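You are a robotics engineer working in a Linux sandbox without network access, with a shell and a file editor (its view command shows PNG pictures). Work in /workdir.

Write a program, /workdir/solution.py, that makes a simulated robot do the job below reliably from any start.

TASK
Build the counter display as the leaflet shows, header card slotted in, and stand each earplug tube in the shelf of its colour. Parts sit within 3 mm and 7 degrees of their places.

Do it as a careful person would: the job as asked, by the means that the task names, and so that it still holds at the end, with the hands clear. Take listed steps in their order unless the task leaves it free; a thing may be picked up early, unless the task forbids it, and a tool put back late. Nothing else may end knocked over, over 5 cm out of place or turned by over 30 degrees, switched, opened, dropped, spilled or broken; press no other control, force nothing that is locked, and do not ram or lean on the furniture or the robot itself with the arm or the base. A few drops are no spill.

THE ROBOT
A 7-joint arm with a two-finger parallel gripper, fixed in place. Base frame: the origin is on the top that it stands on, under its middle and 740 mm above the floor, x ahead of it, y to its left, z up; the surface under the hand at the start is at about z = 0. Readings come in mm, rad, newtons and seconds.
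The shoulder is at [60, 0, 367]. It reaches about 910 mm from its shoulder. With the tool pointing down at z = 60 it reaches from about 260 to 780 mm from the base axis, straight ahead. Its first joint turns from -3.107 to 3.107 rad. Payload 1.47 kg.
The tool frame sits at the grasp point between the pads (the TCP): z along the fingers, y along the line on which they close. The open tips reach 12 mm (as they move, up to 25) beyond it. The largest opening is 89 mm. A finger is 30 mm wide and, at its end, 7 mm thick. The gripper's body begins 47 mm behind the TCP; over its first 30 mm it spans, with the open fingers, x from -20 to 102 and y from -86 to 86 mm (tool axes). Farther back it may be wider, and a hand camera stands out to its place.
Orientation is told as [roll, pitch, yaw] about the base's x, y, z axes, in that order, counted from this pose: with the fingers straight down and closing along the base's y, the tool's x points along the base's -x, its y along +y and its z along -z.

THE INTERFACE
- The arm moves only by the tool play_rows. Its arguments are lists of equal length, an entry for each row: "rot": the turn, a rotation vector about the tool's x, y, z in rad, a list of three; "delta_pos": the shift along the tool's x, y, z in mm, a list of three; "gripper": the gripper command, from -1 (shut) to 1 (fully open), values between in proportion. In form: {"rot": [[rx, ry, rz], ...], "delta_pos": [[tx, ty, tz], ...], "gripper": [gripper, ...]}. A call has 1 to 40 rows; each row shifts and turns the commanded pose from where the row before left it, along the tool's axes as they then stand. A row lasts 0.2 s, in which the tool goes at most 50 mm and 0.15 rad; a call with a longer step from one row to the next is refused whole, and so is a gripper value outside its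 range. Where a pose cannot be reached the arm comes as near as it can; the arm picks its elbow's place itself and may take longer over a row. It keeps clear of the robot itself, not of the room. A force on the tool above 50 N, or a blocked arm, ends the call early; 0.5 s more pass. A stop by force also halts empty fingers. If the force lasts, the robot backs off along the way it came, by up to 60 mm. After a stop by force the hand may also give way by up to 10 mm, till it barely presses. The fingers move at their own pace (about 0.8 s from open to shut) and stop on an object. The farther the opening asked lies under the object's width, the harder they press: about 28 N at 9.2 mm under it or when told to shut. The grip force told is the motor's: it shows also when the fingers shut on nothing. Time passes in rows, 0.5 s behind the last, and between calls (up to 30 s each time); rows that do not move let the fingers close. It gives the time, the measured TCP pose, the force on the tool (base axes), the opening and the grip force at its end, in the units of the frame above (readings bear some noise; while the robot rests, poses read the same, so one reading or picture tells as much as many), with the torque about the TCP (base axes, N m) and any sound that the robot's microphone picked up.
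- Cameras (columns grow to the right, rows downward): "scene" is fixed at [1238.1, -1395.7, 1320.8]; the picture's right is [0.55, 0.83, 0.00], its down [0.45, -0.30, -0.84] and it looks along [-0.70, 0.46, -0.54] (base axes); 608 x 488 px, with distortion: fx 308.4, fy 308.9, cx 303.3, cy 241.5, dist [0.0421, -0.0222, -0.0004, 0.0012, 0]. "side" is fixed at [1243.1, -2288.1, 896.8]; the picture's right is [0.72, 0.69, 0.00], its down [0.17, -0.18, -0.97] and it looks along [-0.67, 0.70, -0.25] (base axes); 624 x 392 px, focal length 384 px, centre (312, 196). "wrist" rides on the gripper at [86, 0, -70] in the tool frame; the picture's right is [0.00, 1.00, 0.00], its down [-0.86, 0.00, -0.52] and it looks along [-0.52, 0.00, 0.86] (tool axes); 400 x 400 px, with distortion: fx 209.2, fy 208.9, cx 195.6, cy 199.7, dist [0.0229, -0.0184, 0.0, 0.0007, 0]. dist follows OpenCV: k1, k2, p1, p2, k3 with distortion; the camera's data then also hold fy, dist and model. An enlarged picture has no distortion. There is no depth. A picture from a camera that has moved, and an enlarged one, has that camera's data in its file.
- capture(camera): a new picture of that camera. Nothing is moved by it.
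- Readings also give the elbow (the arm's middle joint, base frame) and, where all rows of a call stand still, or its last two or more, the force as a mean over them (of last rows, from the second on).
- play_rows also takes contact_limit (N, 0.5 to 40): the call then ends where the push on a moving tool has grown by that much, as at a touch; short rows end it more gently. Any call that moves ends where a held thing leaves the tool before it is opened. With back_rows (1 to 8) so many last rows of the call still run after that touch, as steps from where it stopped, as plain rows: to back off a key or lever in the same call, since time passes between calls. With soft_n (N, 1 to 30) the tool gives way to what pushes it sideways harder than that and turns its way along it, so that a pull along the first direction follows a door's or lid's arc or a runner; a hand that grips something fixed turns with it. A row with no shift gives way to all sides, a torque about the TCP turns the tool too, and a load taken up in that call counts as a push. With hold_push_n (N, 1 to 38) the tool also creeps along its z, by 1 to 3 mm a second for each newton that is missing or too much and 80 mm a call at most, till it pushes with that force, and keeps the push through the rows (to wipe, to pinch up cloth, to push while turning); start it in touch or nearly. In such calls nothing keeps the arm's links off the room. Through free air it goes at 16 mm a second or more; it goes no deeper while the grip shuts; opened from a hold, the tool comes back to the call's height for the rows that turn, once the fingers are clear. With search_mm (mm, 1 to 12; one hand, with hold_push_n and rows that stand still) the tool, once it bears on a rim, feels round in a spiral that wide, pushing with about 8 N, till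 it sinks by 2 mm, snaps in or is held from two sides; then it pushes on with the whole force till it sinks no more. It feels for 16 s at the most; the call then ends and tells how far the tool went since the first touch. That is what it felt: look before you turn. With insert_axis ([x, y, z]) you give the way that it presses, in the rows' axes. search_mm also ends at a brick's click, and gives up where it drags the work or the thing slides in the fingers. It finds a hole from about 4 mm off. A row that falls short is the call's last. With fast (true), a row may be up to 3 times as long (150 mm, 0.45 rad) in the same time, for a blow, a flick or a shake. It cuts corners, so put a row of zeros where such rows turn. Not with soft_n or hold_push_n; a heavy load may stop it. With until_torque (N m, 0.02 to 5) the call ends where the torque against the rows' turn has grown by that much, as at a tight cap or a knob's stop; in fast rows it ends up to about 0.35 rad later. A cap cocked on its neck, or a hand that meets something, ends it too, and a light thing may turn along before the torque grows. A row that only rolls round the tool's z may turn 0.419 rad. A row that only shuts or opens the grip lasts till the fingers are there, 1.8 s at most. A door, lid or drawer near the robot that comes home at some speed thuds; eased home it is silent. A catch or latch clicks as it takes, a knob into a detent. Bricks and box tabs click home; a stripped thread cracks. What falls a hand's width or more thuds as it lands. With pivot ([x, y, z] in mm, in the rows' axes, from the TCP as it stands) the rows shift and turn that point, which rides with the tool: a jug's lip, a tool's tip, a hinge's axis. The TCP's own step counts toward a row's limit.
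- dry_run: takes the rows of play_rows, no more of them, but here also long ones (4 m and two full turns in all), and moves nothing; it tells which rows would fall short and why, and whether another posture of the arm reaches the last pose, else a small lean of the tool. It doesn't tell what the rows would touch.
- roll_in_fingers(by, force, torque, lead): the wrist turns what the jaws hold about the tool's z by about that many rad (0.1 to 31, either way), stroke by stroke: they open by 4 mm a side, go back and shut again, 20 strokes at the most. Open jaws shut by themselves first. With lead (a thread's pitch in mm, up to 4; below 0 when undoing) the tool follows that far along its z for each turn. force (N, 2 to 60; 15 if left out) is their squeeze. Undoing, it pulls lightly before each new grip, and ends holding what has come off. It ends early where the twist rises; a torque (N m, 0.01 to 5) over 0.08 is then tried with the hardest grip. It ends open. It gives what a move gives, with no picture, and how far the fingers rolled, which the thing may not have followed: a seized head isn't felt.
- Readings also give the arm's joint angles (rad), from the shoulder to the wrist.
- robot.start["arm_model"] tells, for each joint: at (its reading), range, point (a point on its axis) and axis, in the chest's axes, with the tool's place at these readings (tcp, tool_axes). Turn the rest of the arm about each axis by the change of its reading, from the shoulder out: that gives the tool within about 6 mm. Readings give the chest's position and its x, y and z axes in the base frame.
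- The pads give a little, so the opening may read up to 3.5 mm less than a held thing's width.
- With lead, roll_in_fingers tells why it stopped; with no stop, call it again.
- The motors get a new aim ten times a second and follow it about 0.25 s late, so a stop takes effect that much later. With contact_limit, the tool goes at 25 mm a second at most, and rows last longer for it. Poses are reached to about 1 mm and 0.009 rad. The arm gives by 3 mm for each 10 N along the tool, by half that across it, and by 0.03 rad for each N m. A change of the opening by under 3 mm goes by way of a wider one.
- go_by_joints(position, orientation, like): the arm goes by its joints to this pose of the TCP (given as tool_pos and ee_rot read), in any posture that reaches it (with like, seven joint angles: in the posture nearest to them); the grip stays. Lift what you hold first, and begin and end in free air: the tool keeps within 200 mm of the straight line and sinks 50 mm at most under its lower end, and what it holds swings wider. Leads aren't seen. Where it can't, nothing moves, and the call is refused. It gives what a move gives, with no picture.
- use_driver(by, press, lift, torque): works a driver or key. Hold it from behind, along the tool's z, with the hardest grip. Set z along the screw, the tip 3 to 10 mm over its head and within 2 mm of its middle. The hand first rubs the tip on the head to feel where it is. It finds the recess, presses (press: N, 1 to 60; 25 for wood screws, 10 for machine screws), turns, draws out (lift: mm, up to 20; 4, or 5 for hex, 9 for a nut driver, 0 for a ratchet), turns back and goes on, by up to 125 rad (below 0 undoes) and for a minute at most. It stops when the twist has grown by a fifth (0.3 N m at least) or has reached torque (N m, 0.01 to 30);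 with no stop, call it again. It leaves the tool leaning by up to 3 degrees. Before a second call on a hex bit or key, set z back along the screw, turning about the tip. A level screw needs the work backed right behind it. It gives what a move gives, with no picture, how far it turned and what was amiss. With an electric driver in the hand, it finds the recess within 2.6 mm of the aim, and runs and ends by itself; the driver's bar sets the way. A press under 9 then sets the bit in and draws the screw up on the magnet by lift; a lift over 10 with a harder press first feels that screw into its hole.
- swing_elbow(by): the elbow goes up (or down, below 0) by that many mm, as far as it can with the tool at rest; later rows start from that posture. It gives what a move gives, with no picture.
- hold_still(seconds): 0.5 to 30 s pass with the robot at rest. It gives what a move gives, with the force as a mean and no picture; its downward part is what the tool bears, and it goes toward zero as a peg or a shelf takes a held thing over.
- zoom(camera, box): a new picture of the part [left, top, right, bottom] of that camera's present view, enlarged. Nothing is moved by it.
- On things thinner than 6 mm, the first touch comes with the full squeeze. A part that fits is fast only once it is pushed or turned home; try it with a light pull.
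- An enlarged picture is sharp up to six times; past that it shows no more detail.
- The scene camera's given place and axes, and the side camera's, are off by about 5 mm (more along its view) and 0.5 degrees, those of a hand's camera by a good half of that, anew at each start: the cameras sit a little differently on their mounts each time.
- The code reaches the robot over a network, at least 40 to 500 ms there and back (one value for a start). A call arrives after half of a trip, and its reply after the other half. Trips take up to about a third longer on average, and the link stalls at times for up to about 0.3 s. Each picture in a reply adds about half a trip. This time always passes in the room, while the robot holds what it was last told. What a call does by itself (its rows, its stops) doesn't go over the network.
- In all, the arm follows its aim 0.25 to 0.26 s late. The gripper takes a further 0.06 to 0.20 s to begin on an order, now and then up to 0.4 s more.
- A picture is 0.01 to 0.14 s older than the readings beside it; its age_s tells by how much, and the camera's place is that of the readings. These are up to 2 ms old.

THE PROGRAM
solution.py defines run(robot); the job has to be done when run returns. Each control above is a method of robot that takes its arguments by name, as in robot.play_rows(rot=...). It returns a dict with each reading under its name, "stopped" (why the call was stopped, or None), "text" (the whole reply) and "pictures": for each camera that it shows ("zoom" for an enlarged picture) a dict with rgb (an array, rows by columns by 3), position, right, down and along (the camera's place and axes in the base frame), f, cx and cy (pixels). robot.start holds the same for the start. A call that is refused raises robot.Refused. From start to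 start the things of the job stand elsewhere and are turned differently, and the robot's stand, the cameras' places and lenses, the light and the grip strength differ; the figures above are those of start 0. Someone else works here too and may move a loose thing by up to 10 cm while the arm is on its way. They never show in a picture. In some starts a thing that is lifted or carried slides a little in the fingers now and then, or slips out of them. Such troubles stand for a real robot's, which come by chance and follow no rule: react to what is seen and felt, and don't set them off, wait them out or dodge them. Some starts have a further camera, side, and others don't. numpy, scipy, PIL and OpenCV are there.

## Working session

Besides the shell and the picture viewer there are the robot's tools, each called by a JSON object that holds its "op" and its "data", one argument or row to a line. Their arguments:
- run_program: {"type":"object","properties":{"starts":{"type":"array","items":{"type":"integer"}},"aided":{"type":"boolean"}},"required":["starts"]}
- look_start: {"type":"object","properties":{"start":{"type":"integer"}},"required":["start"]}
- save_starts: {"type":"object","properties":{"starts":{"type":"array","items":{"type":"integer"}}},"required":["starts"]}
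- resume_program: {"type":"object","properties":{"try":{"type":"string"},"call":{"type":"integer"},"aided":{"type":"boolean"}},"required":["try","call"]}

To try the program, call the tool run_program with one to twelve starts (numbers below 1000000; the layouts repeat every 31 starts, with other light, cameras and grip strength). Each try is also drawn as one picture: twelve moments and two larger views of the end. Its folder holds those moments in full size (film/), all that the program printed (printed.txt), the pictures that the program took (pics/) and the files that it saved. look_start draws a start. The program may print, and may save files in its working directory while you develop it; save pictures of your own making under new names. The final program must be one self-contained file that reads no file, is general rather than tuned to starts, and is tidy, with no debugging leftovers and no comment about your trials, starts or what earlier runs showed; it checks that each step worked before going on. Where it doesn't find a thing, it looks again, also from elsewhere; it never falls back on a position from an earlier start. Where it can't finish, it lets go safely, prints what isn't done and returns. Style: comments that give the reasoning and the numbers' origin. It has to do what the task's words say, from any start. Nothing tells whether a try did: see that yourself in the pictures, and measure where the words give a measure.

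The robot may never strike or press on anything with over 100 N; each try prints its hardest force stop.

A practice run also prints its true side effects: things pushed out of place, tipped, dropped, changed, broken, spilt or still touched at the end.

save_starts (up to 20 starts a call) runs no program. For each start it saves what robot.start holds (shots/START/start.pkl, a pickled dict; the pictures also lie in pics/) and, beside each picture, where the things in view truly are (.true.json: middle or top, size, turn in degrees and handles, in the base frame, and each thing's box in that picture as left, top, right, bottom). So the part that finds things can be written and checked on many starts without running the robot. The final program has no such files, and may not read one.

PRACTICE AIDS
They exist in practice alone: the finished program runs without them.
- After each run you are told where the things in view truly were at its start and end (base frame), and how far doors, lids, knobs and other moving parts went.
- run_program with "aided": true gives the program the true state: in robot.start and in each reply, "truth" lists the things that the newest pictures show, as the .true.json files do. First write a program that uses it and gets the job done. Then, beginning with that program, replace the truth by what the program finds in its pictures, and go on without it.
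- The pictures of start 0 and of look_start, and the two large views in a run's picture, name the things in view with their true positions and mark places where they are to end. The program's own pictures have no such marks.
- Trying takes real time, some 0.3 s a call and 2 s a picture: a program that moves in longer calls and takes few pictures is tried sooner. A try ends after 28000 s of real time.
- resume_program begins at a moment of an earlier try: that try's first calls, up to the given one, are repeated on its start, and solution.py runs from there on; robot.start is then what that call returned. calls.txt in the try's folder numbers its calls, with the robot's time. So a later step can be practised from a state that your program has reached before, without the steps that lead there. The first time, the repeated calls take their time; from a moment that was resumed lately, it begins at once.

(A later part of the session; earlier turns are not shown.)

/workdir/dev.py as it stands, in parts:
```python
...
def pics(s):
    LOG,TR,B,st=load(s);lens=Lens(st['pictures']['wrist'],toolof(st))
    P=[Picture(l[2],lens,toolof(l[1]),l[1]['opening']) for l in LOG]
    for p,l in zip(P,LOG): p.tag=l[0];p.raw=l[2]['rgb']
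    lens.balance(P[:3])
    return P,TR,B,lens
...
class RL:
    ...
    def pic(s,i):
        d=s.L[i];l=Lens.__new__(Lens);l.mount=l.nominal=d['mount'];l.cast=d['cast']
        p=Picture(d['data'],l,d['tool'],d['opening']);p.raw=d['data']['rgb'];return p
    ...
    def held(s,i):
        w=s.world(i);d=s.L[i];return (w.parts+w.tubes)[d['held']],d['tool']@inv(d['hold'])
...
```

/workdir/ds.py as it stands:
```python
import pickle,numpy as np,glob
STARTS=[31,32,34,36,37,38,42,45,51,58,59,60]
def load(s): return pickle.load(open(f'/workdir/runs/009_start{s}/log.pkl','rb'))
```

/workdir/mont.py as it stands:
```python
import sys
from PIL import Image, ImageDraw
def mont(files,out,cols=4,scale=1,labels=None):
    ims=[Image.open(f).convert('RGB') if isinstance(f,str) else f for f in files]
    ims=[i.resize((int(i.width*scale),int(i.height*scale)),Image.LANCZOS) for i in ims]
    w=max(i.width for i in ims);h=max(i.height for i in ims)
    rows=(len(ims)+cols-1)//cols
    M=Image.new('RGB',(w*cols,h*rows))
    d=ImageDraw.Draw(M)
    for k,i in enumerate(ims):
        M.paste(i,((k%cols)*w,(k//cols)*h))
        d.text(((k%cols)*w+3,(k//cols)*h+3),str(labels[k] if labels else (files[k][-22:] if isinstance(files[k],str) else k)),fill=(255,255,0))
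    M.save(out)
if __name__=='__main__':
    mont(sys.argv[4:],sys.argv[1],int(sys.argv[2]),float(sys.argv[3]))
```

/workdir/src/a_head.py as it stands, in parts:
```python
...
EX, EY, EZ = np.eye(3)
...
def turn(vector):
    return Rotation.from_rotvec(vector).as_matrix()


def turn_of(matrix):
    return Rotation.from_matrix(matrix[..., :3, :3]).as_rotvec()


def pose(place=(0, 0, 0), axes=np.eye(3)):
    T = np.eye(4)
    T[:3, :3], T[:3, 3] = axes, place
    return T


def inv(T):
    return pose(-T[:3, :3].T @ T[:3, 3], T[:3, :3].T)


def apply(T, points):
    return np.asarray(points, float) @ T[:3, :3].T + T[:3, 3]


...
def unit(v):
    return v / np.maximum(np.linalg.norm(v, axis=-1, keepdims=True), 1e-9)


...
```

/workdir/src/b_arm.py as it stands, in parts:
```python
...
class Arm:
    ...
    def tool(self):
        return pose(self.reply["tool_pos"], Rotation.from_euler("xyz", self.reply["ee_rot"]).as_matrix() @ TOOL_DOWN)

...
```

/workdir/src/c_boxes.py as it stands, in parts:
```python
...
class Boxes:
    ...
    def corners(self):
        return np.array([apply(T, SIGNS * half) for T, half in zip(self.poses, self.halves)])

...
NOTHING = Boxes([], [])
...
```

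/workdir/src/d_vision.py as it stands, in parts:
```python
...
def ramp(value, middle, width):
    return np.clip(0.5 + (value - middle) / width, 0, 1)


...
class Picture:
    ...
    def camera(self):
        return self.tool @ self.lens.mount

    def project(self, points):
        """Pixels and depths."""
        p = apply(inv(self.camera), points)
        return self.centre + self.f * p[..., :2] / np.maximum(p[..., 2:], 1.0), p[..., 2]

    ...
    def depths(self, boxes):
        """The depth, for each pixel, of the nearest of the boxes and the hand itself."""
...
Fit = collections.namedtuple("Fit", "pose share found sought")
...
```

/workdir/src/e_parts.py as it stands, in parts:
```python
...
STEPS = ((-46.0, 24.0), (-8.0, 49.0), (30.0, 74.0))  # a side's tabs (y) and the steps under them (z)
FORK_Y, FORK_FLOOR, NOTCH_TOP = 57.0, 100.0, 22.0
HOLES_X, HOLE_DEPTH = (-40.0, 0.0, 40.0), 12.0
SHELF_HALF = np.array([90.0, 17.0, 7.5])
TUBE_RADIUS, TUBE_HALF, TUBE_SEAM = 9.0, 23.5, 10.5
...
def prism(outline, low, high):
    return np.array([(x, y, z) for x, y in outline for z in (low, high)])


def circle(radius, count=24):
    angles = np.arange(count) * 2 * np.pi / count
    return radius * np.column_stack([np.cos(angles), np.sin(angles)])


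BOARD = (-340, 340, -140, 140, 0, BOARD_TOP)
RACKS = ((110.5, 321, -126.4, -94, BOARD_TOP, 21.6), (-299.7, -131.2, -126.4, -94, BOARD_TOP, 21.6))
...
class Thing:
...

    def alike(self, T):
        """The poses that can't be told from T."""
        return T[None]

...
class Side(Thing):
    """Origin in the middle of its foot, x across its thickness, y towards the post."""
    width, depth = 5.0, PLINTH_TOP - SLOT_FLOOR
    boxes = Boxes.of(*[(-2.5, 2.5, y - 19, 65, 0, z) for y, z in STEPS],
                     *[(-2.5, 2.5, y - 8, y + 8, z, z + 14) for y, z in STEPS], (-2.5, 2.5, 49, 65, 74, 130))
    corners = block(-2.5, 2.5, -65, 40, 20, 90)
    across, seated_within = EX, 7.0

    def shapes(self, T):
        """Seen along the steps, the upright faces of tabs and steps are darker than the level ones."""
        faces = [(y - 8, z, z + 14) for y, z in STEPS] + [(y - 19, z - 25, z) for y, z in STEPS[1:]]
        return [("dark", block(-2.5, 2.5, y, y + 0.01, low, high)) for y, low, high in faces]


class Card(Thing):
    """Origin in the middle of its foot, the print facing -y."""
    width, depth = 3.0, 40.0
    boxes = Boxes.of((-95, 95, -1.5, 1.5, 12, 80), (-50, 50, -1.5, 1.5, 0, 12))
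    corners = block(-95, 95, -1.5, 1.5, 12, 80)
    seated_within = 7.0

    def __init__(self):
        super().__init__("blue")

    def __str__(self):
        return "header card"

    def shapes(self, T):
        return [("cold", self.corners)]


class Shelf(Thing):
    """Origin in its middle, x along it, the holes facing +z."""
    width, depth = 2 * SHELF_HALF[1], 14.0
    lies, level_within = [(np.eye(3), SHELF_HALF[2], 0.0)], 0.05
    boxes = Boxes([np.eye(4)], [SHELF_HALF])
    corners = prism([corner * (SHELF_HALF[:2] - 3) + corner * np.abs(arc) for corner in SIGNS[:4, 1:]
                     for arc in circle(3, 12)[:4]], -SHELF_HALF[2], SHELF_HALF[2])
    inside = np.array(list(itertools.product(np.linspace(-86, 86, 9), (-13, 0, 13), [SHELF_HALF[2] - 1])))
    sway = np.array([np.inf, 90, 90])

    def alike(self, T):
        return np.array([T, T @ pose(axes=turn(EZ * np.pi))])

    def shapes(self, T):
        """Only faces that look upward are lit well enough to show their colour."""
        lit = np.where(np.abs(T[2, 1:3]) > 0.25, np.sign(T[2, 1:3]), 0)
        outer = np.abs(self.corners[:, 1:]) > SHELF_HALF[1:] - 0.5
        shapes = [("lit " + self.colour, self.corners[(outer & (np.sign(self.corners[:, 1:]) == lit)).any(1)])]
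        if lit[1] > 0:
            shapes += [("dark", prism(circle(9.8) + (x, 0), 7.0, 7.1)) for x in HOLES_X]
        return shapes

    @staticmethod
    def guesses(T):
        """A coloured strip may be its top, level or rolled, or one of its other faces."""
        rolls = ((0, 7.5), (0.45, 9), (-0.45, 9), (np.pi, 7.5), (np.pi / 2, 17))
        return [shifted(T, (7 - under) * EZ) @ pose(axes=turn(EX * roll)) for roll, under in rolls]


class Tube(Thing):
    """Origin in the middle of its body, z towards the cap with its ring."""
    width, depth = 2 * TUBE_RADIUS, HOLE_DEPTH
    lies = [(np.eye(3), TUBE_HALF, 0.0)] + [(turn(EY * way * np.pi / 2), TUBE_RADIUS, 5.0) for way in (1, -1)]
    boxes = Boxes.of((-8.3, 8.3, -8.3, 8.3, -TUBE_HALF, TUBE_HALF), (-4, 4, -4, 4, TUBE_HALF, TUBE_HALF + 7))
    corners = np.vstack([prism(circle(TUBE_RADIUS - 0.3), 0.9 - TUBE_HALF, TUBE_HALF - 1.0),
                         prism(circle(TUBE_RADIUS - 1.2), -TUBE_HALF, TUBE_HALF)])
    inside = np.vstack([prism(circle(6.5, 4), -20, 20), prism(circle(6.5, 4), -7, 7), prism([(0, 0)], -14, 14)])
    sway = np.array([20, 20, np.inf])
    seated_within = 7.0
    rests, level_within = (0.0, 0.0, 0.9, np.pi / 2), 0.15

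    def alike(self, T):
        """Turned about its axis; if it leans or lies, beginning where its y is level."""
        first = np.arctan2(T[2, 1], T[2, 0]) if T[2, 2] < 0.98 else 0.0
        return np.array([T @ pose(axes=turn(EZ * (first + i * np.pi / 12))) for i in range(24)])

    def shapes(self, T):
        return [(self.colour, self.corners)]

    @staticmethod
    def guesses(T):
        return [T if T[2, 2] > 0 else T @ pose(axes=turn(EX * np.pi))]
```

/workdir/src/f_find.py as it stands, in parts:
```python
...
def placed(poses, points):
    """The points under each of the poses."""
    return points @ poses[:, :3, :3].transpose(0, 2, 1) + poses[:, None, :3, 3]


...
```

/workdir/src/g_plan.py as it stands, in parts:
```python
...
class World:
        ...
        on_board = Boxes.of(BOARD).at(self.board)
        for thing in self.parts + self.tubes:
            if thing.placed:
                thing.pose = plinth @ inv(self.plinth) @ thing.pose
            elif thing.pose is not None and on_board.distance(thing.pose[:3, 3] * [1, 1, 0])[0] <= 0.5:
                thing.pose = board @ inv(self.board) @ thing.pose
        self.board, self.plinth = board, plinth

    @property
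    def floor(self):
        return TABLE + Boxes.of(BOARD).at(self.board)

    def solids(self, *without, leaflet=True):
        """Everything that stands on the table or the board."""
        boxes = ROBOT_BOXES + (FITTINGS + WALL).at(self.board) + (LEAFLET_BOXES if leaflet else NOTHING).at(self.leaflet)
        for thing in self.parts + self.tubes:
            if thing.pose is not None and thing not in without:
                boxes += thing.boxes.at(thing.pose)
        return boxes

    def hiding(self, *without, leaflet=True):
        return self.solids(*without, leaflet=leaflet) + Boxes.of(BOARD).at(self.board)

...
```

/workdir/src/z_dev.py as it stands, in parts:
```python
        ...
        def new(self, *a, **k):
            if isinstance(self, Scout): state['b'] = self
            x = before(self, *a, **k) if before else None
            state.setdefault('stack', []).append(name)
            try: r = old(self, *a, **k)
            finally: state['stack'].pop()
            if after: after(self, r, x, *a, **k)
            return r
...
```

View /workdir/v/a.png

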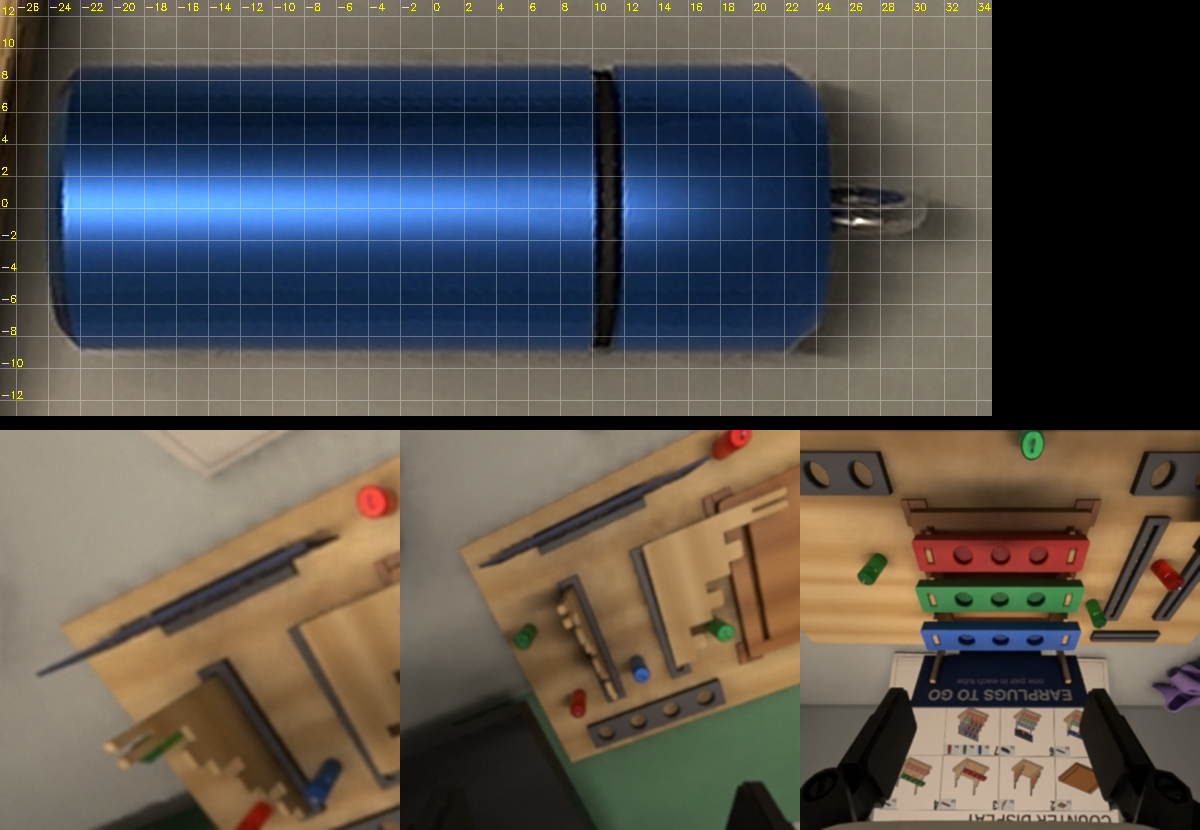

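```bash
cd /workdir; cp -r src src_013; cat > src/d_wedges.py <<'E'
# ---------------------------------------------------------------------------
# Matching a part's edges.  This needs no colour, so it also works in shade, for wood on wood,
# and for a thing that is half hidden between the fingers.
# ---------------------------------------------------------------------------
DIRECTIONS = 8  # in which a picture's edges are sorted


def edge_points(starts, ends, faces, others, least, most, spacing):
    """Rows of: point, direction, the two faces' normals, how many of them must face the eye, length."""
    rows = []
    for start, end, face, other, *facing in zip(starts, ends, *np.broadcast_arrays(faces, others, starts)[:2],
                                                *np.broadcast_arrays(least, most, starts[:, 0])[:2]):
        length = np.linalg.norm(end - start)
        count = int(np.ceil(length / spacing))
        rows += [[*start + (i + 0.5) / count * (end - start), *unit(end - start), *face, *other, *facing, length / count]
                 for i in range(count)]
    return np.array(rows, np.float32)


def ring(outline, z):
    """The sides of an anticlockwise outline: their starts, ends and outward normals."""
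    starts = np.column_stack([outline, np.full(len(outline), z)])
    ends = np.roll(starts, -1, 0)
    return starts, ends, unit(np.cross(ends - starts, EZ))


def extrusion(outline, low, high, spacing, axes=np.eye(3), chamfers=(0, 0)):
    """The edges of a prism.  Where its wall is round, only the silhouette counts."""
    rows = []
    for z, face, chamfer in zip((low, high), (-EZ, EZ), chamfers):
        starts, ends, walls = ring(outline * (1 - chamfer / np.abs(outline).max()), z)
        rows.append(edge_points(starts, ends, walls + face * (chamfer > 0), face, 1, 2, spacing))
    before = np.roll(walls, 1, 0)
    bend = np.cross(before, walls)[:, 2]
    rows.append(edge_points(ring(outline, low + chamfers[0])[0], ring(outline, high - chamfers[1])[0], before, walls,
                            1 + (bend < -0.5), 1 + (np.abs(bend) > 0.6), spacing))
    rows = np.vstack(rows)
    rows[:, :12] = (rows[:, :12].reshape(-1, 3) @ axes).reshape(-1, 12)
    return rows


def marking(outline, z, face, spacing):
    """A line on a level face or, with no face given, round the wall."""
    starts, ends, walls = ring(outline, z)
    return edge_points(starts, ends, *[walls if face is None else face] * 2, 2, 2, spacing)


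class EdgeSearch:
    """Rates poses of a thing by how well its edges lie on edges of the same direction in the pictures."""

    def __init__(self, pictures, thing, hiding=NOTHING):
        self.pictures, self.edges = pictures, thing.edges
        self.covers = [picture.depths(hiding) for picture in pictures]
        self.random = np.random.default_rng(0)

    def evidence(self, poses, reach, every=1):
        """For each pose: the length of edge (mm) that is found within `reach` mm, and the length sought."""
        edges, found, sought = self.edges[::every], np.zeros(len(poses)), np.full(len(poses), 1e-6)
        for picture, cover in zip(self.pictures, self.covers):
            views = (inv(picture.camera) @ poses).astype(np.float32)
            strength = picture.edge_strength(reach * picture.f / max(60, np.median(views[:, 2, 3])))
            for first in range(0, len(poses), 5000):
                R, t = views[first:first + 5000, :3, :3], views[first:first + 5000, :3, 3]
                eye = -np.einsum("nji,nj->ni", R, t)
                facing = sum((eye @ face.T > (face * edges[:, :3]).sum(1)).astype(np.int8)
                             for face in (edges[:, 6:9], edges[:, 9:12]))
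                n, m = np.nonzero((facing >= edges[:, 12]) & (facing <= edges[:, 13]))
                x, y, depth = (R @ edges[:, :3].T + t[..., None])[n, :, m].T
                dx, dy, dz = (R @ edges[:, 3:6].T)[n, :, m].T
                x, y = x / np.maximum(depth, 1), y / np.maximum(depth, 1)
                dx, dy = dx - x * dz, dy - y * dz
                column, row = (np.rint(picture.centre[i] + picture.f * v).astype(int) for i, v in enumerate((x, y)))
                seen = (column >= 0) & (column < cover.shape[1]) & (row >= 0) & (row < cover.shape[0]) & (depth > 15)
                column, row = column * seen, row * seen
                length = edges[m, 14] * every * np.minimum(np.hypot(dx, dy), 1) * (seen & (cover[row, column] > depth - 4))
                direction = np.rint(np.arctan2(dy, dx) / np.pi * DIRECTIONS).astype(int) % DIRECTIONS
                found[first:first + 5000] += np.bincount(n, length * strength[direction, row, column], len(R))
                sought[first:first + 5000] += np.bincount(n, length, len(R))
        return found, sought

    def best(self, poses, leeway, reaches, penalty=lambda poses: 0, axes=None, pivot=(0, 0, 0)):
        """Begins from the poses and, with a shrinking reach, varies the best of them at random.

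        leeway: the size of the steps for each mm of reach, along and about the thing's axes or the given ones."""
        for i, reach in enumerate(reaches):
            if i:
                poses = np.repeat(poses[np.argsort(-scores)[:int(10 + 25 * reach)]], 24, 0)
                noise = self.random.normal(0, 0.5 * reach, (len(poses), 6)) * leeway
                noise[::24] = 0
                frames, middles = poses[:, :3, :3] if axes is None else axes, placed(poses, np.array([pivot]))[:, 0]
                poses[:, :3, :3] = turn((frames @ noise[:, 3:, None])[..., 0]) @ poses[:, :3, :3]
                poses[:, :3, 3] = middles + (frames @ noise[:, :3, None])[..., 0] - poses[:, :3, :3] @ pivot
            found, sought = self.evidence(poses, reach, max(1, int(reach)))
            scores = found - 0.08 * sought - penalty(poses)
        k = scores.argmax()
        return Fit(poses[k], found[k] / sought[k], found[k], sought[k])


E
python3 - <<'E'
import re
p='/workdir/src/d_vision.py';s=open(p).read()
s=s.replace('''    @staticmethod
    def read(image''','''    def edge_strength(self, reach):
        """For each direction, a map of how much more of an edge there is within `reach` pixels than all round."""
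        reach = int(round(1.6 ** round(np.log(reach) / np.log(1.6)))) if reach > 0.8 else 0
        if "edges" not in self.maps:
            logs = np.log(self.rgb + 12)
            gx, gy = (cv2.Sobel(logs, -1, *order, scale=1 / 8) for order in ((1, 0), (0, 1)))
            angles = 2 * np.pi * np.arange(DIRECTIONS, dtype=np.float32)[:, None, None] / DIRECTIONS
            power = (gx ** 2 + gy ** 2).sum(2)
            aligned = (np.cos(angles) * (gy ** 2 - gx ** 2).sum(2) - np.sin(angles) * 2 * (gx * gy).sum(2)) / (power + 1e-9)
            self.maps["edges"] = ramp(aligned, 0.7, 0.4) * np.sqrt(power) / (np.sqrt(power) + 0.03)
        if reach not in self.maps:
            disc = cv2.getStructuringElement(cv2.MORPH_ELLIPSE, (2 * (reach // 2) + 1,) * 2)
            near = [cv2.GaussianBlur(cv2.dilate(layer, disc), (0, 0), 0.5 + reach / 2) for layer in self.maps["edges"]]
            self.maps[reach] = np.array([layer - cv2.blur(layer, (6 * reach + 15,) * 2) for layer in near]) * (2 - 0.5 ** reach)
        return self.maps[reach]

    @staticmethod
    def read(image''')
open(p,'w').write(s)
p='/workdir/src/e_parts.py';s=open(p).read()
s=s.replace('''    across, seated_within = EX, 7.0
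''','''    across, seated_within = EX, 7.0
    edges = extrusion(np.array([(-65, 0), (65, 0), (65, 130), (59, 130), (59, 100), (55, 100), (55, 130), (49, 130)] + [
        (y + dy, z + dz) for y, z in STEPS[::-1] for dy, dz in ((19, 0), (8, 0), (8, 14), (-8, 14), (-8, 0), (-19, 0))]),
        -2.5, 2.5, 2.5, np.array([EY, EZ, EX]))
''')
s=s.replace('''    seated_within = 7.0

    def __init__(self):''','''    seated_within = 7.0
    edges = extrusion(np.array([(x * way, z) for way in (1, -1) for x, z in (
        (50, 0), (50, 12), (72, 12), (72, 22), (78, 22), (78, 12), (95, 12), (95, 80))[::way]]),
        -1.5, 1.5, 4, np.array([EX, EZ, -EY]))

    def __init__(self):''')
s=s.replace('''    inside = np.array(list(itertools.product(np.linspace(-86''','''    edges = np.vstack([extrusion(np.array([circle(3, 12)[i % 12] + corner * (SHELF_HALF[:2] - 3) for k, corner in enumerate(
        ((1, 1), (-1, 1), (-1, -1), (1, -1))) for i in range(3 * k, 3 * k + 4)]), -SHELF_HALF[2], SHELF_HALF[2], 3)]
        + [marking(circle(9.8) + (x, 0), SHELF_HALF[2] - 1.5, EZ, 3) for x in HOLES_X])
    inside = np.array(list(itertools.product(np.linspace(-86''')
s=s.replace('''    inside = np.vstack([prism(circle(6.5''','''    edges = np.vstack([extrusion(circle(TUBE_RADIUS), -TUBE_HALF, TUBE_HALF, 3, chamfers=(1.0, 1.5))]
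                      + [marking(circle(TUBE_RADIUS), TUBE_SEAM + z, None, 3) for z in (-0.7, 0.7)])
    inside = np.vstack([prism(circle(6.5''')
open(p,'w').write(s)
E
cat >> dev.py <<'E'
def drawe(p,th,Ts,s=1,gain=1.5,cols=((255,255,255),(255,0,255),(255,255,0))):
    im=np.clip(p.rgb*gain,0,255).astype(np.uint8);im=cv2.resize(im,None,fx=s,fy=s,interpolation=cv2.INTER_CUBIC)
    for T,col in zip(Ts,cols):
        e=th.edges;eye=apply(inv(T),p.camera[:3,3])
        f=sum(((eye-e[:,:3])*n).sum(1)>0 for n in (e[:,6:9],e[:,9:12]));e=e[(f>=e[:,12])&(f<=e[:,13])]
        for k in (-.25,.25):
          for u in (p.project(apply(T,e[:,:3]+k*e[:,3:6]*e[:,14:]))[0]+.5)*s-.5:
            u=np.round(u).astype(int)
            if (u>=0).all() and (u<400*s).all(): im[u[1],u[0]]=col
    return Image.fromarray(im)
CEN={'Tube': (0, 0, 3.5), 'Side': (0, 0, 65), 'Card': (0, 0, 40), 'Shelf': (0, 0, 0)}
def terr(d,th,T):
    k=type(th).__name__;tr=[t for t in d['truth'] or [] if k.lower() in t['name']]
    if not tr: return np.full(3,np.nan),np.nan,np.nan
    c=apply(T,CEN[k]);t=min(tr,key=lambda t:np.linalg.norm(t['centre']-c))
    return c-t['centre'],np.degrees(np.arccos(np.clip(T[2,2],-1,1))),t.get('tilt') or 0
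def runs(n): return sorted(d.split('/')[-2] for d in glob.glob(f'/workdir/runs/{n}*/pics.pkl'))
E
cat > t.py <<'E'
from dev import *
print([ (c.__name__,len(c.edges)) for c in (Side,Card,Shelf,Tube)])
def inhand(p,th,E):
    S=EdgeSearch([p],th);tool=p.tool;grip=tool@pose((0,0,10));rg=np.random.default_rng(0);n=12000
    size=np.ptp(th.corners,axis=0).max()
    piv=rg.standard_cauchy(n)*0.15; piv=np.clip(piv,-1,1)*(size>60)+piv*(size<60)
    down=-EZ@tool[:3,:3]
    sh=rg.normal(0,3,(n,3))*[1,0,1]+np.outer(rg.exponential(6,n),down*[1,0,1])
    D=np.tile(np.eye(4),(n,1,1));D[:,:3,:3]=turn(np.outer(piv,EY));D[:,:3,3]=sh
    seeds=grip@D@inv(grip)@E
    pv=apply(inv(E),grip[:3,3]);lw=(1,.15,1,0.002,2/size,0.002)
    still=S.best(E[None],np.array(lw)*[.5,1,.5,1,.5,1],(.8,.6,.4,.3),axes=tool[:3,:3],pivot=pv)
    free=S.best(seeds,lw,(2.5,2,1.5,1,.8,.6,.4,.3),axes=tool[:3,:3],pivot=pv)
    return still,free
kind=sys.argv[1]
for run in runs('013')[:int(sys.argv[2])]:
  R=RL(run)
  for i,d in enumerate(R.L):
    if d['tag']!='look_in_hand': continue
    th,E=R.held(i)
    if type(th).__name__!=kind: continue
    p=R.pic(i);t0=time.time();st,fr=inhand(p,th,E)
    o=f"{run[9:]}#{i}"
    for nm,T,f in (('E',E,None),('st',st.pose,st),('fr',fr.pose,fr)):
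        e,a,b=terr(d,th,T);o+=f" |{nm} {np.linalg.norm(e):.1f} {a-b:.0f}"+(f" {f.found:.0f}/{f.sought:.0f}" if f else '')
    print(o,f'{time.time()-t0:.1f}s')
E
python3 t.py Tube 3
```

```text
[('Side', 604), ('Card', 318), ('Shelf', 448), ('Tube', 456)]
100#33 |E 0.4 0 |st 0.7 0 72/129 |fr 1.0 0 76/133 0.3s
100#36 |E 0.2 0 |st 0.6 1 64/121 |fr 1.4 1 77/123 0.2s
100#171 |E 0.1 0 |st 0.4 1 72/126 |fr 1.4 0 75/125 0.2s
100#174 |E 1.1 0 |st 0.8 0 62/118 |fr 1.0 1 75/139 0.2s
100#177 |E 3.3 -1 |st 2.9 -0 60/115 |fr 0.9 -0 75/138 0.2s
100#182 |E 2.5 -1 |st 2.3 -1 58/141 |fr 2.1 0 72/149 0.2s
100#185 |E 0.5 0 |st 0.6 0 63/116 |fr 1.5 0 75/125 0.2s
100#188 |E 2.1 2 |st 1.6 0 61/118 |fr 1.2 0 74/135 0.2s
100#194 |E 1.0 -1 |st 0.7 -1 79/140 |fr 1.6 -0 84/146 0.2s
100#197 |E 1.3 0 |st 1.1 0 65/119 |fr 1.8 0 76/123 0.2s
104#49 |E 1.3 0 |st 1.0 1 66/115 |fr 9.2 -6 74/148 0.2s
104#66 |E 1.3 0 |st 1.2 0 67/120 |fr 41.2 6 48/138 0.2s
104#67 |E 8.5 -8 |st 8.7 -8 15/113 |fr 31.9 -5 61/145 0.2s
104#68 |E 2.4 -5 |st 2.4 -4 52/120 |fr 1.3 -0 77/124 0.2s
104#71 |E 2.5 -2 |st 2.1 -2 50/112 |fr 0.8 -1 86/136 0.2s
104#74 |E 0.8 0 |st 0.8 1 71/140 |fr 1.6 1 80/145 0.2s
104#75 |E 2.3 -2 |st 2.1 -2 46/125 |fr 0.9 -1 85/145 0.2s
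104#78 |E 2.2 -1 |st 1.9 -0 65/118 |fr 2.4 0 76/120 0.2s
104#79 |E 13.4 -23 |st 13.4 -22 12/47 |fr 11.7 -14 61/102 0.2s
104#85 |E 1.4 -1 |st 1.4 -1 65/117 |fr 1.1 -0 66/120 0.2s
107#33 |E 0.8 0 |st 0.9 0 61/100 |fr 2.0 0 73/119 0.2s
107#36 |E 1.5 1 |st 1.0 -0 80/120 |fr 0.4 -1 86/133 0.2s
107#42 |E 27.5 -122 |st 28.2 -121 18/131 |fr 18.4 -87 51/129 0.2s
107#56 |E 0.8 0 |st 0.4 0 58/110 |fr 32.6 2 57/142 0.2s
107#57 |E 9.9 -9 |st 9.5 -9 13/109 |fr 0.6 0 77/134 0.2s
107#60 |E 0.3 0 |st 0.7 0 69/105 |fr 7.5 10 59/127 0.2s
107#63 |E 0.6 0 |st 0.5 1 52/98 |fr 31.8 26 56/109 0.2s
107#66 |E 0.6 0 |st 0.6 0 80/148 |fr 1.2 1 85/147 0.2s
107#69 |E 0.3 0 |st 0.6 1 60/98 |fr 2.4 1 68/117 0.2s
107#70 |E 4.5 -3 |st 4.3 -2 43/110 |fr 2.1 2 64/114 0.2s
107#75 |E 0.6 0 |st 0.7 0 75/138 |fr 0.8 0 84/147 0.2s
107#78 |E 0.7 -1 |st 1.1 -1 85/145 |fr 2.0 0 87/145 0.2s
107#81 |E 13.6 -28 |st 13.3 -28 5/101 |fr 1.6 1 80/135 0.2s
107#82 |E 6.1 -6 |st 6.3 -6 46/133 |fr 0.7 -0 86/142 0.2s
```

```bash
cd /workdir; python3 - <<'E'
p='/workdir/src/d_wedges.py';s=open(p).read()
s=s.replace('''                poses = np.repeat(poses[np.argsort(-scores)[:int(10 + 25 * reach)]], 24, 0)
''','''                # Of poses that are alike only the best goes on, so that no one guess crowds out the others.
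                poses = poses[np.argsort(-scores)[:4000]]
                cells = np.rint(placed(poses, self.marks).reshape(len(poses), -1) / (5 * reach))
                poses = np.repeat(poses[np.sort(np.unique(cells, axis=0, return_index=True)[1])[:int(min(300, 8 + 70 * reach))]], 24, 0)
''')
s=s.replace('''        self.pictures, self.edges = pictures, thing.edges
''','''        self.pictures, self.edges, self.marks = pictures, thing.edges, thing.marks
''')
open(p,'w').write(s)
p='/workdir/src/e_parts.py';s=open(p).read()
s=s.replace('''    def alike(self, T):
        """The poses that can't''','''    @property
    def marks(self):
        """A few points that tell its poses apart."""
        return self.corners[[0, 3, -1]]

    def alike(self, T):
        """The poses that can't''')
s=s.replace('''    sway = np.array([20, 20, np.inf])
''','''    sway, marks = np.array([20, 20, np.inf]), np.outer((-TUBE_HALF, TUBE_HALF), EZ)
''')
open(p,'w').write(s)
E
sed -i 's/n=12000/n=40000/; s/(2.5,2,1.5,1,.8,.6,.4,.3)/(2,1.6,1.3,1,.8,.6,.5,.4,.3)/' t.py
sed -i "s/    print(o,f'{time.time()-t0:.1f}s')/    A.append((np.linalg.norm(terr(d,th,E)[0]),np.linalg.norm(terr(d,th,fr.pose)[0]),st.share,fr.share,fr.found-st.found))\n    if A[-1][0]>2 or A[-1][1]>2: print(o,f'{time.time()-t0:.1f}s')/; s/^kind=sys.argv\[1\]/kind=sys.argv[1];A=[]/" t.py
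echo 'A=np.array(A);g=A[A[:,0]<1.5];print(len(A),len(g),"unmoved: pct 5,50,95 of errE errFree stShare frShare gain\n",np.percentile(g,[0,5,50,95,100],axis=0))' >> t.py
python3 t.py Tube 12
```

```text
[('Side', 604), ('Card', 318), ('Shelf', 448), ('Tube', 456)]
100#177 |E 3.3 -1 |st 3.1 -1 58/115 |fr 2.1 -1 72/136 0.4s
100#182 |E 2.5 -1 |st 2.2 -1 58/141 |fr 2.3 0 71/146 0.4s
100#188 |E 2.1 2 |st 1.6 0 61/118 |fr 0.8 -0 74/135 0.4s
104#67 |E 8.5 -8 |st 8.5 -8 15/115 |fr 1.5 -0 73/124 0.4s
104#68 |E 2.4 -5 |st 2.4 -5 50/116 |fr 1.2 -0 77/124 0.4s
104#71 |E 2.5 -2 |st 2.0 -1 43/99 |fr 1.4 -1 80/118 0.4s
104#74 |E 0.8 0 |st 0.9 1 72/139 |fr 2.1 0 79/145 0.4s
104#75 |E 2.3 -2 |st 2.3 -2 41/123 |fr 0.8 0 83/143 0.5s
104#78 |E 2.2 -1 |st 2.0 -0 62/116 |fr 3.1 0 74/118 0.4s
104#79 |E 13.4 -23 |st 13.4 -23 12/47 |fr 1.9 0 64/118 0.4s
107#33 |E 0.8 0 |st 0.9 1 59/100 |fr 3.1 0 69/117 0.4s
107#42 |E 27.5 -122 |st 28.1 -121 16/121 |fr 12.8 -23 62/109 0.4s
107#57 |E 9.9 -9 |st 9.6 -8 13/109 |fr 1.3 -1 78/136 0.4s
107#63 |E 0.6 0 |st 0.5 0 50/98 |fr 2.6 1 60/118 0.4s
107#69 |E 0.3 0 |st 0.6 0 59/96 |fr 2.1 0 67/119 0.4s
107#70 |E 4.5 -3 |st 4.4 -2 43/110 |fr 1.8 1 64/116 0.4s
107#75 |E 0.6 0 |st 0.6 0 73/140 |fr 2.2 0 85/147 0.4s
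107#81 |E 13.6 -28 |st 13.5 -28 3/101 |fr 1.1 -0 80/139 0.4s
107#82 |E 6.1 -6 |st 5.8 -6 43/122 |fr 0.5 0 86/142 0.4s
120#20 |E 2.2 -4 |st 2.1 -3 73/131 |fr 1.2 -3 75/134 0.4s
120#50 |E 0.5 0 |st 0.3 0 79/144 |fr 2.7 2 81/145 0.4s
120#53 |E 1.1 0 |st 0.5 0 60/115 |fr 2.7 2 69/126 0.4s
120#56 |E 0.5 0 |st 0.3 0 84/141 |fr 2.4 1 84/143 0.4s
120#72 |E 0.3 0 |st 0.3 0 62/105 |fr 2.1 1 70/123 0.4s
120#75 |E 0.8 0 |st 0.5 0 68/128 |fr 2.9 0 71/133 0.4s
120#79 |E 6.1 -8 |st 6.2 -7 14/47 |fr 2.9 -2 53/94 0.4s
122#50 |E 0.6 -1 |st 0.8 -0 60/137 |fr 2.1 1 75/139 0.4s
122#59 |E 1.2 0 |st 1.1 1 53/107 |fr 3.4 0 76/123 0.4s
122#62 |E 0.8 0 |st 0.6 0 73/147 |fr 2.4 1 79/140 0.4s
94#59 |E 0.8 -1 |st 0.9 -1 74/131 |fr 2.7 -1 82/134 0.4s
98#46 |E 9.4 -10 |st 9.1 -10 24/127 |fr 2.1 -0 84/146 0.4s
98#130 |E 0.4 0 |st 1.2 1 79/142 |fr 2.0 1 85/146 0.4s
98#131 |E 9.3 -10 |st 9.5 -10 17/131 |fr 1.5 0 80/146 0.4s
70 52 unmoved: pct 5,50,95 of errE errFree stShare frShare gain
 [[ 0.13  0.14  0.43  0.51  0.06]
 [ 0.27  0.44  0.49  0.52  1.16]
 [ 0.65  1.49  0.55  0.58  8.07]
 [ 1.31  2.82  0.65  0.64 21.43]
 [ 1.46  3.4   0.69  0.67 25.28]]
```

```bash
cd /workdir; cat > t.py <<'E'
from dev import *
C=[]
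for run in runs('013'):
  R=RL(run)
  for i,d in enumerate(R.L):
    if d['tag']!='look_in_hand': continue
    th,E=R.held(i)
    if isinstance(th,Tube) and np.linalg.norm(terr(d,th,E)[0])<1.2: C.append((R.pic(i),th,E,d))
C=C[::2]
def test(name,edges):
    Tube.edges=edges;A=[]
    for p,th,E,d in C:
        S=EdgeSearch([p],th);tool=p.tool;pv=apply(inv(E),(tool@pose((0,0,10)))[:3,3])
        st=S.best(E[None],np.array((.5,.15,.5,.002,.02,.002)),(.8,.6,.4,.3),axes=tool[:3,:3],pivot=pv)
        f=S.best(E[None],(1,.15,1,.002,.04,.002),(1.3,1.3,1,1,.8,.6,.5,.4,.3,.3),axes=tool[:3,:3],pivot=pv)
        e,a,b=terr(d,th,f.pose);A.append([*(e@tool[:3,:3]),np.degrees(turn_of(inv(tool)@f.pose@inv(E)@tool)[1]),st.share,f.share,f.found-st.found])
    A=np.array(A);print(name,A.mean(0),A.std(0)[:4])
def model(r,c0,c1,seam=10.5,w=.7,h0=23.5,h1=23.5):
    return np.vstack([extrusion(circle(r),-h0,h1,3,chamfers=(c0,c1))]+[marking(circle(r),seam+z,None,3) for z in (-w,w)])
for a in ((9,1,1.5),(8.8,1,1.5),(9,1,2),(9,1,1),(9,.6,1.5),(9,1.5,1.5),(9,1,1.5,10),(9,1,1.5,11),(9,1,1.5,10.5,.5),(9,1,1.5,10.5,.7,23.5,24),(9,1,1.5,10.5,.7,23,23.5)): test(a,model(*a))
Tube.edges=model(9,1,1.5)
ims=[]
for p,th,E,d in C[::4][:6]:
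    S=EdgeSearch([p],th);tool=p.tool;pv=apply(inv(E),(tool@pose((0,0,10)))[:3,3])
    f=S.best(E[None],(1,.15,1,.002,.04,.002),(1.3,1.3,1,1,.8,.6,.5,.4,.3,.3),axes=tool[:3,:3],pivot=pv)
    ims.append(drawe(p,th,[E,f.pose],s=2,gain=2).crop((250,100,550,760)))
W=Image.new('RGB',(1500,660))
for k,im in enumerate(ims[:5]): W.paste(im,(300*k,0))
W.save('v/a.png')
E
python3 t.py
```

```text
(9, 1, 1.5) [ 0.78 -0.26 -0.88  0.41  0.56  0.58  8.95] [0.72 0.28 0.67 0.56]
(8.8, 1, 1.5) [ 1.62 -0.2  -1.68  0.07  0.5   0.57  9.57] [0.74 0.28 0.58 0.73]
(9, 1, 2) [ 0.86 -0.2  -1.68 -2.15  0.49  0.54 11.56] [0.8  0.3  0.88 1.35]
(9, 1, 1) [ 0.1  -0.26  0.37  2.71  0.5   0.58 14.8 ] [0.82 0.29 0.79 1.39]
(9, 0.6, 1.5) [ 0.56 -0.26 -0.64  0.5   0.56  0.58  9.42] [0.87 0.29 0.7  0.79]
(9, 1.5, 1.5) [ 0.78 -0.19 -0.89  0.38  0.55  0.58  8.96] [0.71 0.34 0.5  0.95]
(9, 1, 1.5, 10) [-0.39 -0.26 -0.17 -0.08  0.56  0.59  9.37] [0.8  0.33 0.66 1.05]
(9, 1, 1.5, 11) [ 1.57 -0.24 -1.31  0.69  0.51  0.56 10.98] [0.88 0.28 0.72 1.1 ]
(9, 1, 1.5, 10.5, 0.5) [ 0.51 -0.26 -0.65  0.41  0.57  0.59  8.54] [0.8  0.29 0.64 0.82]
(9, 1, 1.5, 10.5, 0.7, 23.5, 24) [-0.37 -0.23  0.36  0.03  0.56  0.59  8.38] [0.7  0.33 0.64 0.83]
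(9, 1, 1.5, 10.5, 0.7, 23, 23.5) [ 0.82 -0.19 -0.91  0.46  0.55  0.58  9.09] [0.62 0.33 0.43 1.04]
```

View /workdir/v/a.png

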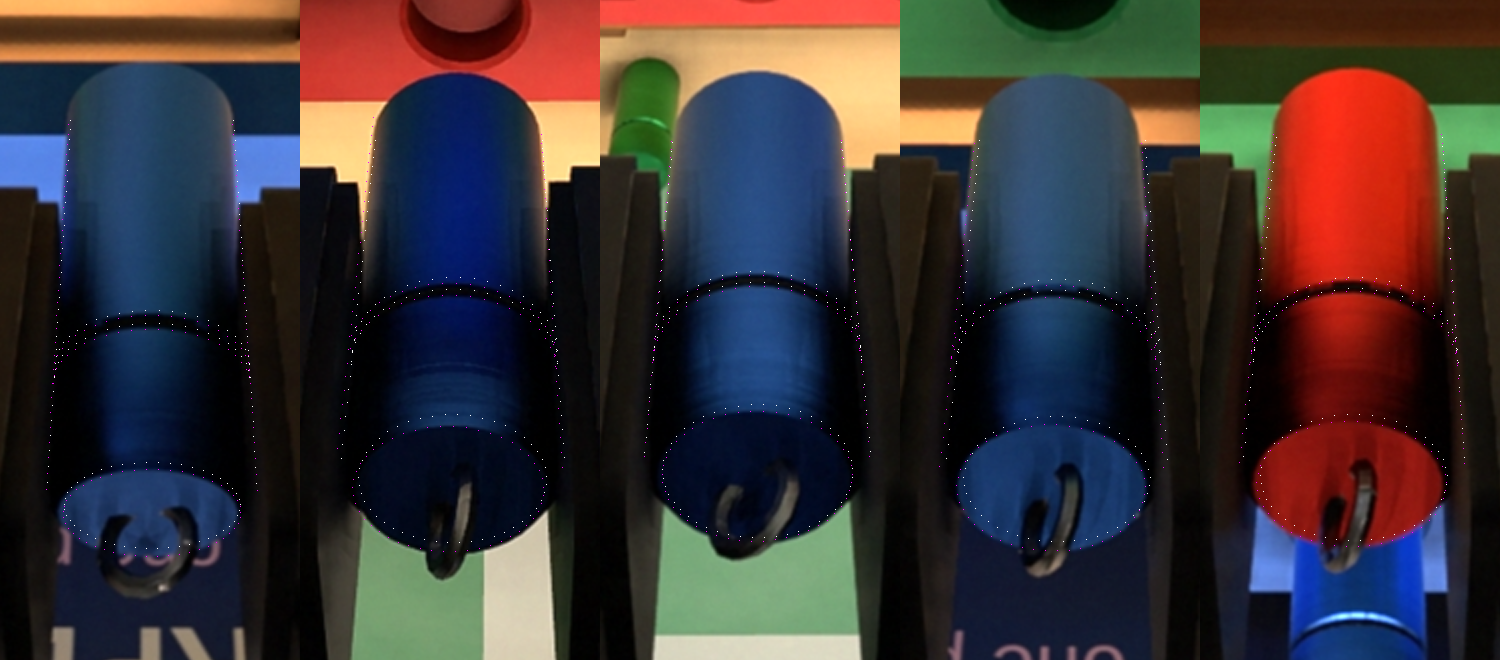

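```bash
cd /workdir; python3 - <<'E'
p='/workdir/src/d_wedges.py';s=open(p).read()
a=s.index('def edge_points');b=s.index('class EdgeSearch')
s=s[:a]+'''def edge_points(starts, ends, faces, others, facing, spacing):
    """Rows of: point, direction, the normals of the two faces that meet there, the least and the most
    of them that face the eye when the edge shows, and the length that the point stands for."""
    rows = []
    for start, end, face, other, limits in zip(starts, ends, faces, others, np.broadcast_to(facing, (len(starts), 2))):
        length = np.linalg.norm(end - start)
        count = int(np.ceil(length / spacing))
        rows += [[*start + (i + 0.5) / count * (end - start), *unit(end - start), *face, *other, *limits, length / count]
                 for i in range(count)]
    return np.array(rows, np.float32)


def walls(outline, z):
    """The sides of an anticlockwise outline: their starts, ends and outward normals."""
    starts = np.column_stack([outline, np.full(len(outline), z)])
    ends = np.roll(starts, -1, 0)
    return starts, ends, unit(np.cross(ends - starts, EZ))


def rim(outline, z, slopes, facing=(1, 2), spacing=3.0):
    """An edge along the outline, between faces whose normals rise by these angles (degrees)."""
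    starts, ends, outward = walls(outline, z)
    return edge_points(starts, ends, *[np.cos(a) * outward + np.sin(a) * EZ for a in np.radians(slopes)], facing, spacing)


def uprights(outline, low, high, spacing=3.0):
    """The edges up a prism's wall.  Where the wall is round, only its silhouette shows."""
    starts, _, after = walls(outline, low)
    before = np.roll(after, 1, 0)
    bend = np.cross(before, after)[:, 2]
    return edge_points(starts, starts + (high - low) * EZ, before, after,
                       np.column_stack([1 + (bend < -0.6), 1 + (np.abs(bend) > 0.6)]), spacing)


def plate(outline, half, spacing, axes=np.eye(3)):
    """The edges of a plate, whose own x, y and z lie along the given axes."""
    outline = np.array(outline, float)
    rows = np.vstack([rim(outline, way * half, (0, way * 90), spacing=spacing) for way in (1, -1)]
                     + [uprights(outline, -half, half, spacing)])
    rows[:, :12] = (rows[:, :12].reshape(-1, 3) @ axes).reshape(-1, 12)
    return rows


'''+s[b:]
open(p,'w').write(s)
p='/workdir/src/e_parts.py';s=open(p).read()
import re
a=s.index('    edges = extrusion(np.array([(-65');b=s.index('\n    def shapes',a)
s=s[:a]+'''    edges = plate([(-65, 0), (65, 0), (65, 130), (59, 130), (59, 100), (55, 100), (55, 130), (49, 130)] + [
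        (y + dy, z + dz) for y, z in STEPS[::-1] for dy, dz in ((19, 0), (8, 0), (8, 14), (-8, 14), (-8, 0), (-19, 0))],
        2.5, 2.5, np.array([EY, EZ, EX]))
'''+s[b:]
a=s.index('    edges = extrusion(np.array([(x * way');b=s.index('\n    def __init__',a)
s=s[:a]+'''    edges = plate([(x * way, z) for way in (1, -1) for x, z in (
        (50, 0), (50, 12), (72, 12), (72, 22), (78, 22), (78, 12), (95, 12), (95, 80))[::way]],
        1.5, 4.0, np.array([EX, EZ, -EY]))
'''+s[b:]
a=s.index('    edges = np.vstack([extrusion(np.array([circle(3');b=s.index('    inside =',a)
s=s[:a]+'''    edges = np.vstack([plate(SHELF_OUTLINE, SHELF_HALF[2], 3.0)]
                      + [rim(circle(HOLE_RADIUS) + (x, 0), SHELF_HALF[2] - 1, (90, 90)) for x in HOLES_X])
'''+s[b:]
a=s.index('    corners = prism([corner * (SHELF_HALF');b=s.index('    edges =',a)
s=s[:a]+'''    corners = prism(SHELF_OUTLINE, -SHELF_HALF[2], SHELF_HALF[2])
'''+s[b:]
s=s.replace('''BOARD = (-340''','''SHELF_OUTLINE = np.array([circle(3, 12)[(3 * k + i) % 12] + corner * (SHELF_HALF[:2] - 3)
                          for k, corner in enumerate(((1, 1), (-1, 1), (-1, -1), (1, -1))) for i in range(4)])
BOARD = (-340''')
s=s.replace("HOLES_X, HOLE_DEPTH = (-40.0, 0.0, 40.0), 12.0","HOLES_X, HOLE_DEPTH, HOLE_RADIUS = (-40.0, 0.0, 40.0), 12.0, 9.8")
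a=s.index('    edges = np.vstack([extrusion(circle(TUBE');b=s.index('    inside =',a)
s=s[:a]+'''    edges = np.vstack([uprights(circle(TUBE_RADIUS), -22.5, 22.2),
                       rim(circle(8.0), -23.5, (-90, -45)), rim(circle(TUBE_RADIUS), -22.5, (-45, 0), (1, 1)),
                       rim(circle(7.5), 23.7, (90, 45)), rim(circle(TUBE_RADIUS), 22.2, (45, 0), (1, 1)),
                       *[rim(circle(TUBE_RADIUS), TUBE_SEAM + z, (0, 0)) for z in (-0.6, 0.6)]])
'''+s[b:]
open(p,'w').write(s)
s=open('t.py').read()
a=s.index('def model');
s=s[:a]+'''def model(r=9,c0=1,c1=1.5,seam=10.5,w=.6,h0=23.5,h1=23.7):
    return np.vstack([uprights(circle(r),c0-h0,h1-c1),rim(circle(r-c0),-h0,(-90,-45)),rim(circle(r),c0-h0,(-45,0),(1,1)),rim(circle(r-c1),h1,(90,45)),rim(circle(r),h1-c1,(45,0),(1,1))]+[rim(circle(r),seam+z,(0,0)) for z in (-w,w)])
for a in ({},dict(r=8.9),dict(c0=.6),dict(c0=1.4),dict(c1=1.35),dict(c1=1.65),dict(seam=10.2),dict(seam=10.8),dict(h1=23.5),dict(h1=24),dict(h1=24,seam=10.7)): test(a,model(**a))
'''
open('t.py','w').write(s)
E
python3 t.py
```

```text
{} [-0.06 -0.23 -0.09 -0.01  0.59  0.62  7.84] [0.59 0.3  0.63 0.62]
{'r': 8.9} [ 0.3  -0.22 -0.41 -0.11  0.58  0.6   6.06] [0.67 0.27 0.58 0.63]
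{'c0': 0.6} [-0.34 -0.24  0.13 -0.19  0.59  0.61  8.86] [0.64 0.34 0.69 0.44]
{'c0': 1.4} [ 0.02 -0.28 -0.04  0.38  0.59  0.62  7.62] [0.58 0.3  0.55 0.6 ]
{'c1': 1.35} [-0.51 -0.25  0.42  0.42  0.59  0.62  7.93] [0.47 0.31 0.57 0.62]
{'c1': 1.65} [ 0.06 -0.24 -0.22 -0.21  0.59  0.61  7.92] [0.67 0.28 0.7  0.57]
{'seam': 10.2} [-0.57 -0.25  0.41  0.48  0.59  0.62  8.99] [0.54 0.31 0.44 0.58]
{'seam': 10.8} [ 0.01 -0.25 -0.05 -0.07  0.58  0.61  7.45] [0.61 0.33 0.55 0.44]
{'h1': 23.5} [ 0.03 -0.26 -0.25  0.1   0.59  0.61  8.12] [0.63 0.28 0.68 0.54]
{'h1': 24} [-0.68 -0.24  0.78  0.27  0.59  0.61  8.7 ] [0.49 0.33 0.49 0.6 ]
{'h1': 24, 'seam': 10.7} [-0.3  -0.23  0.39 -0.03  0.59  0.61  8.22] [0.7  0.31 0.68 0.58]
```

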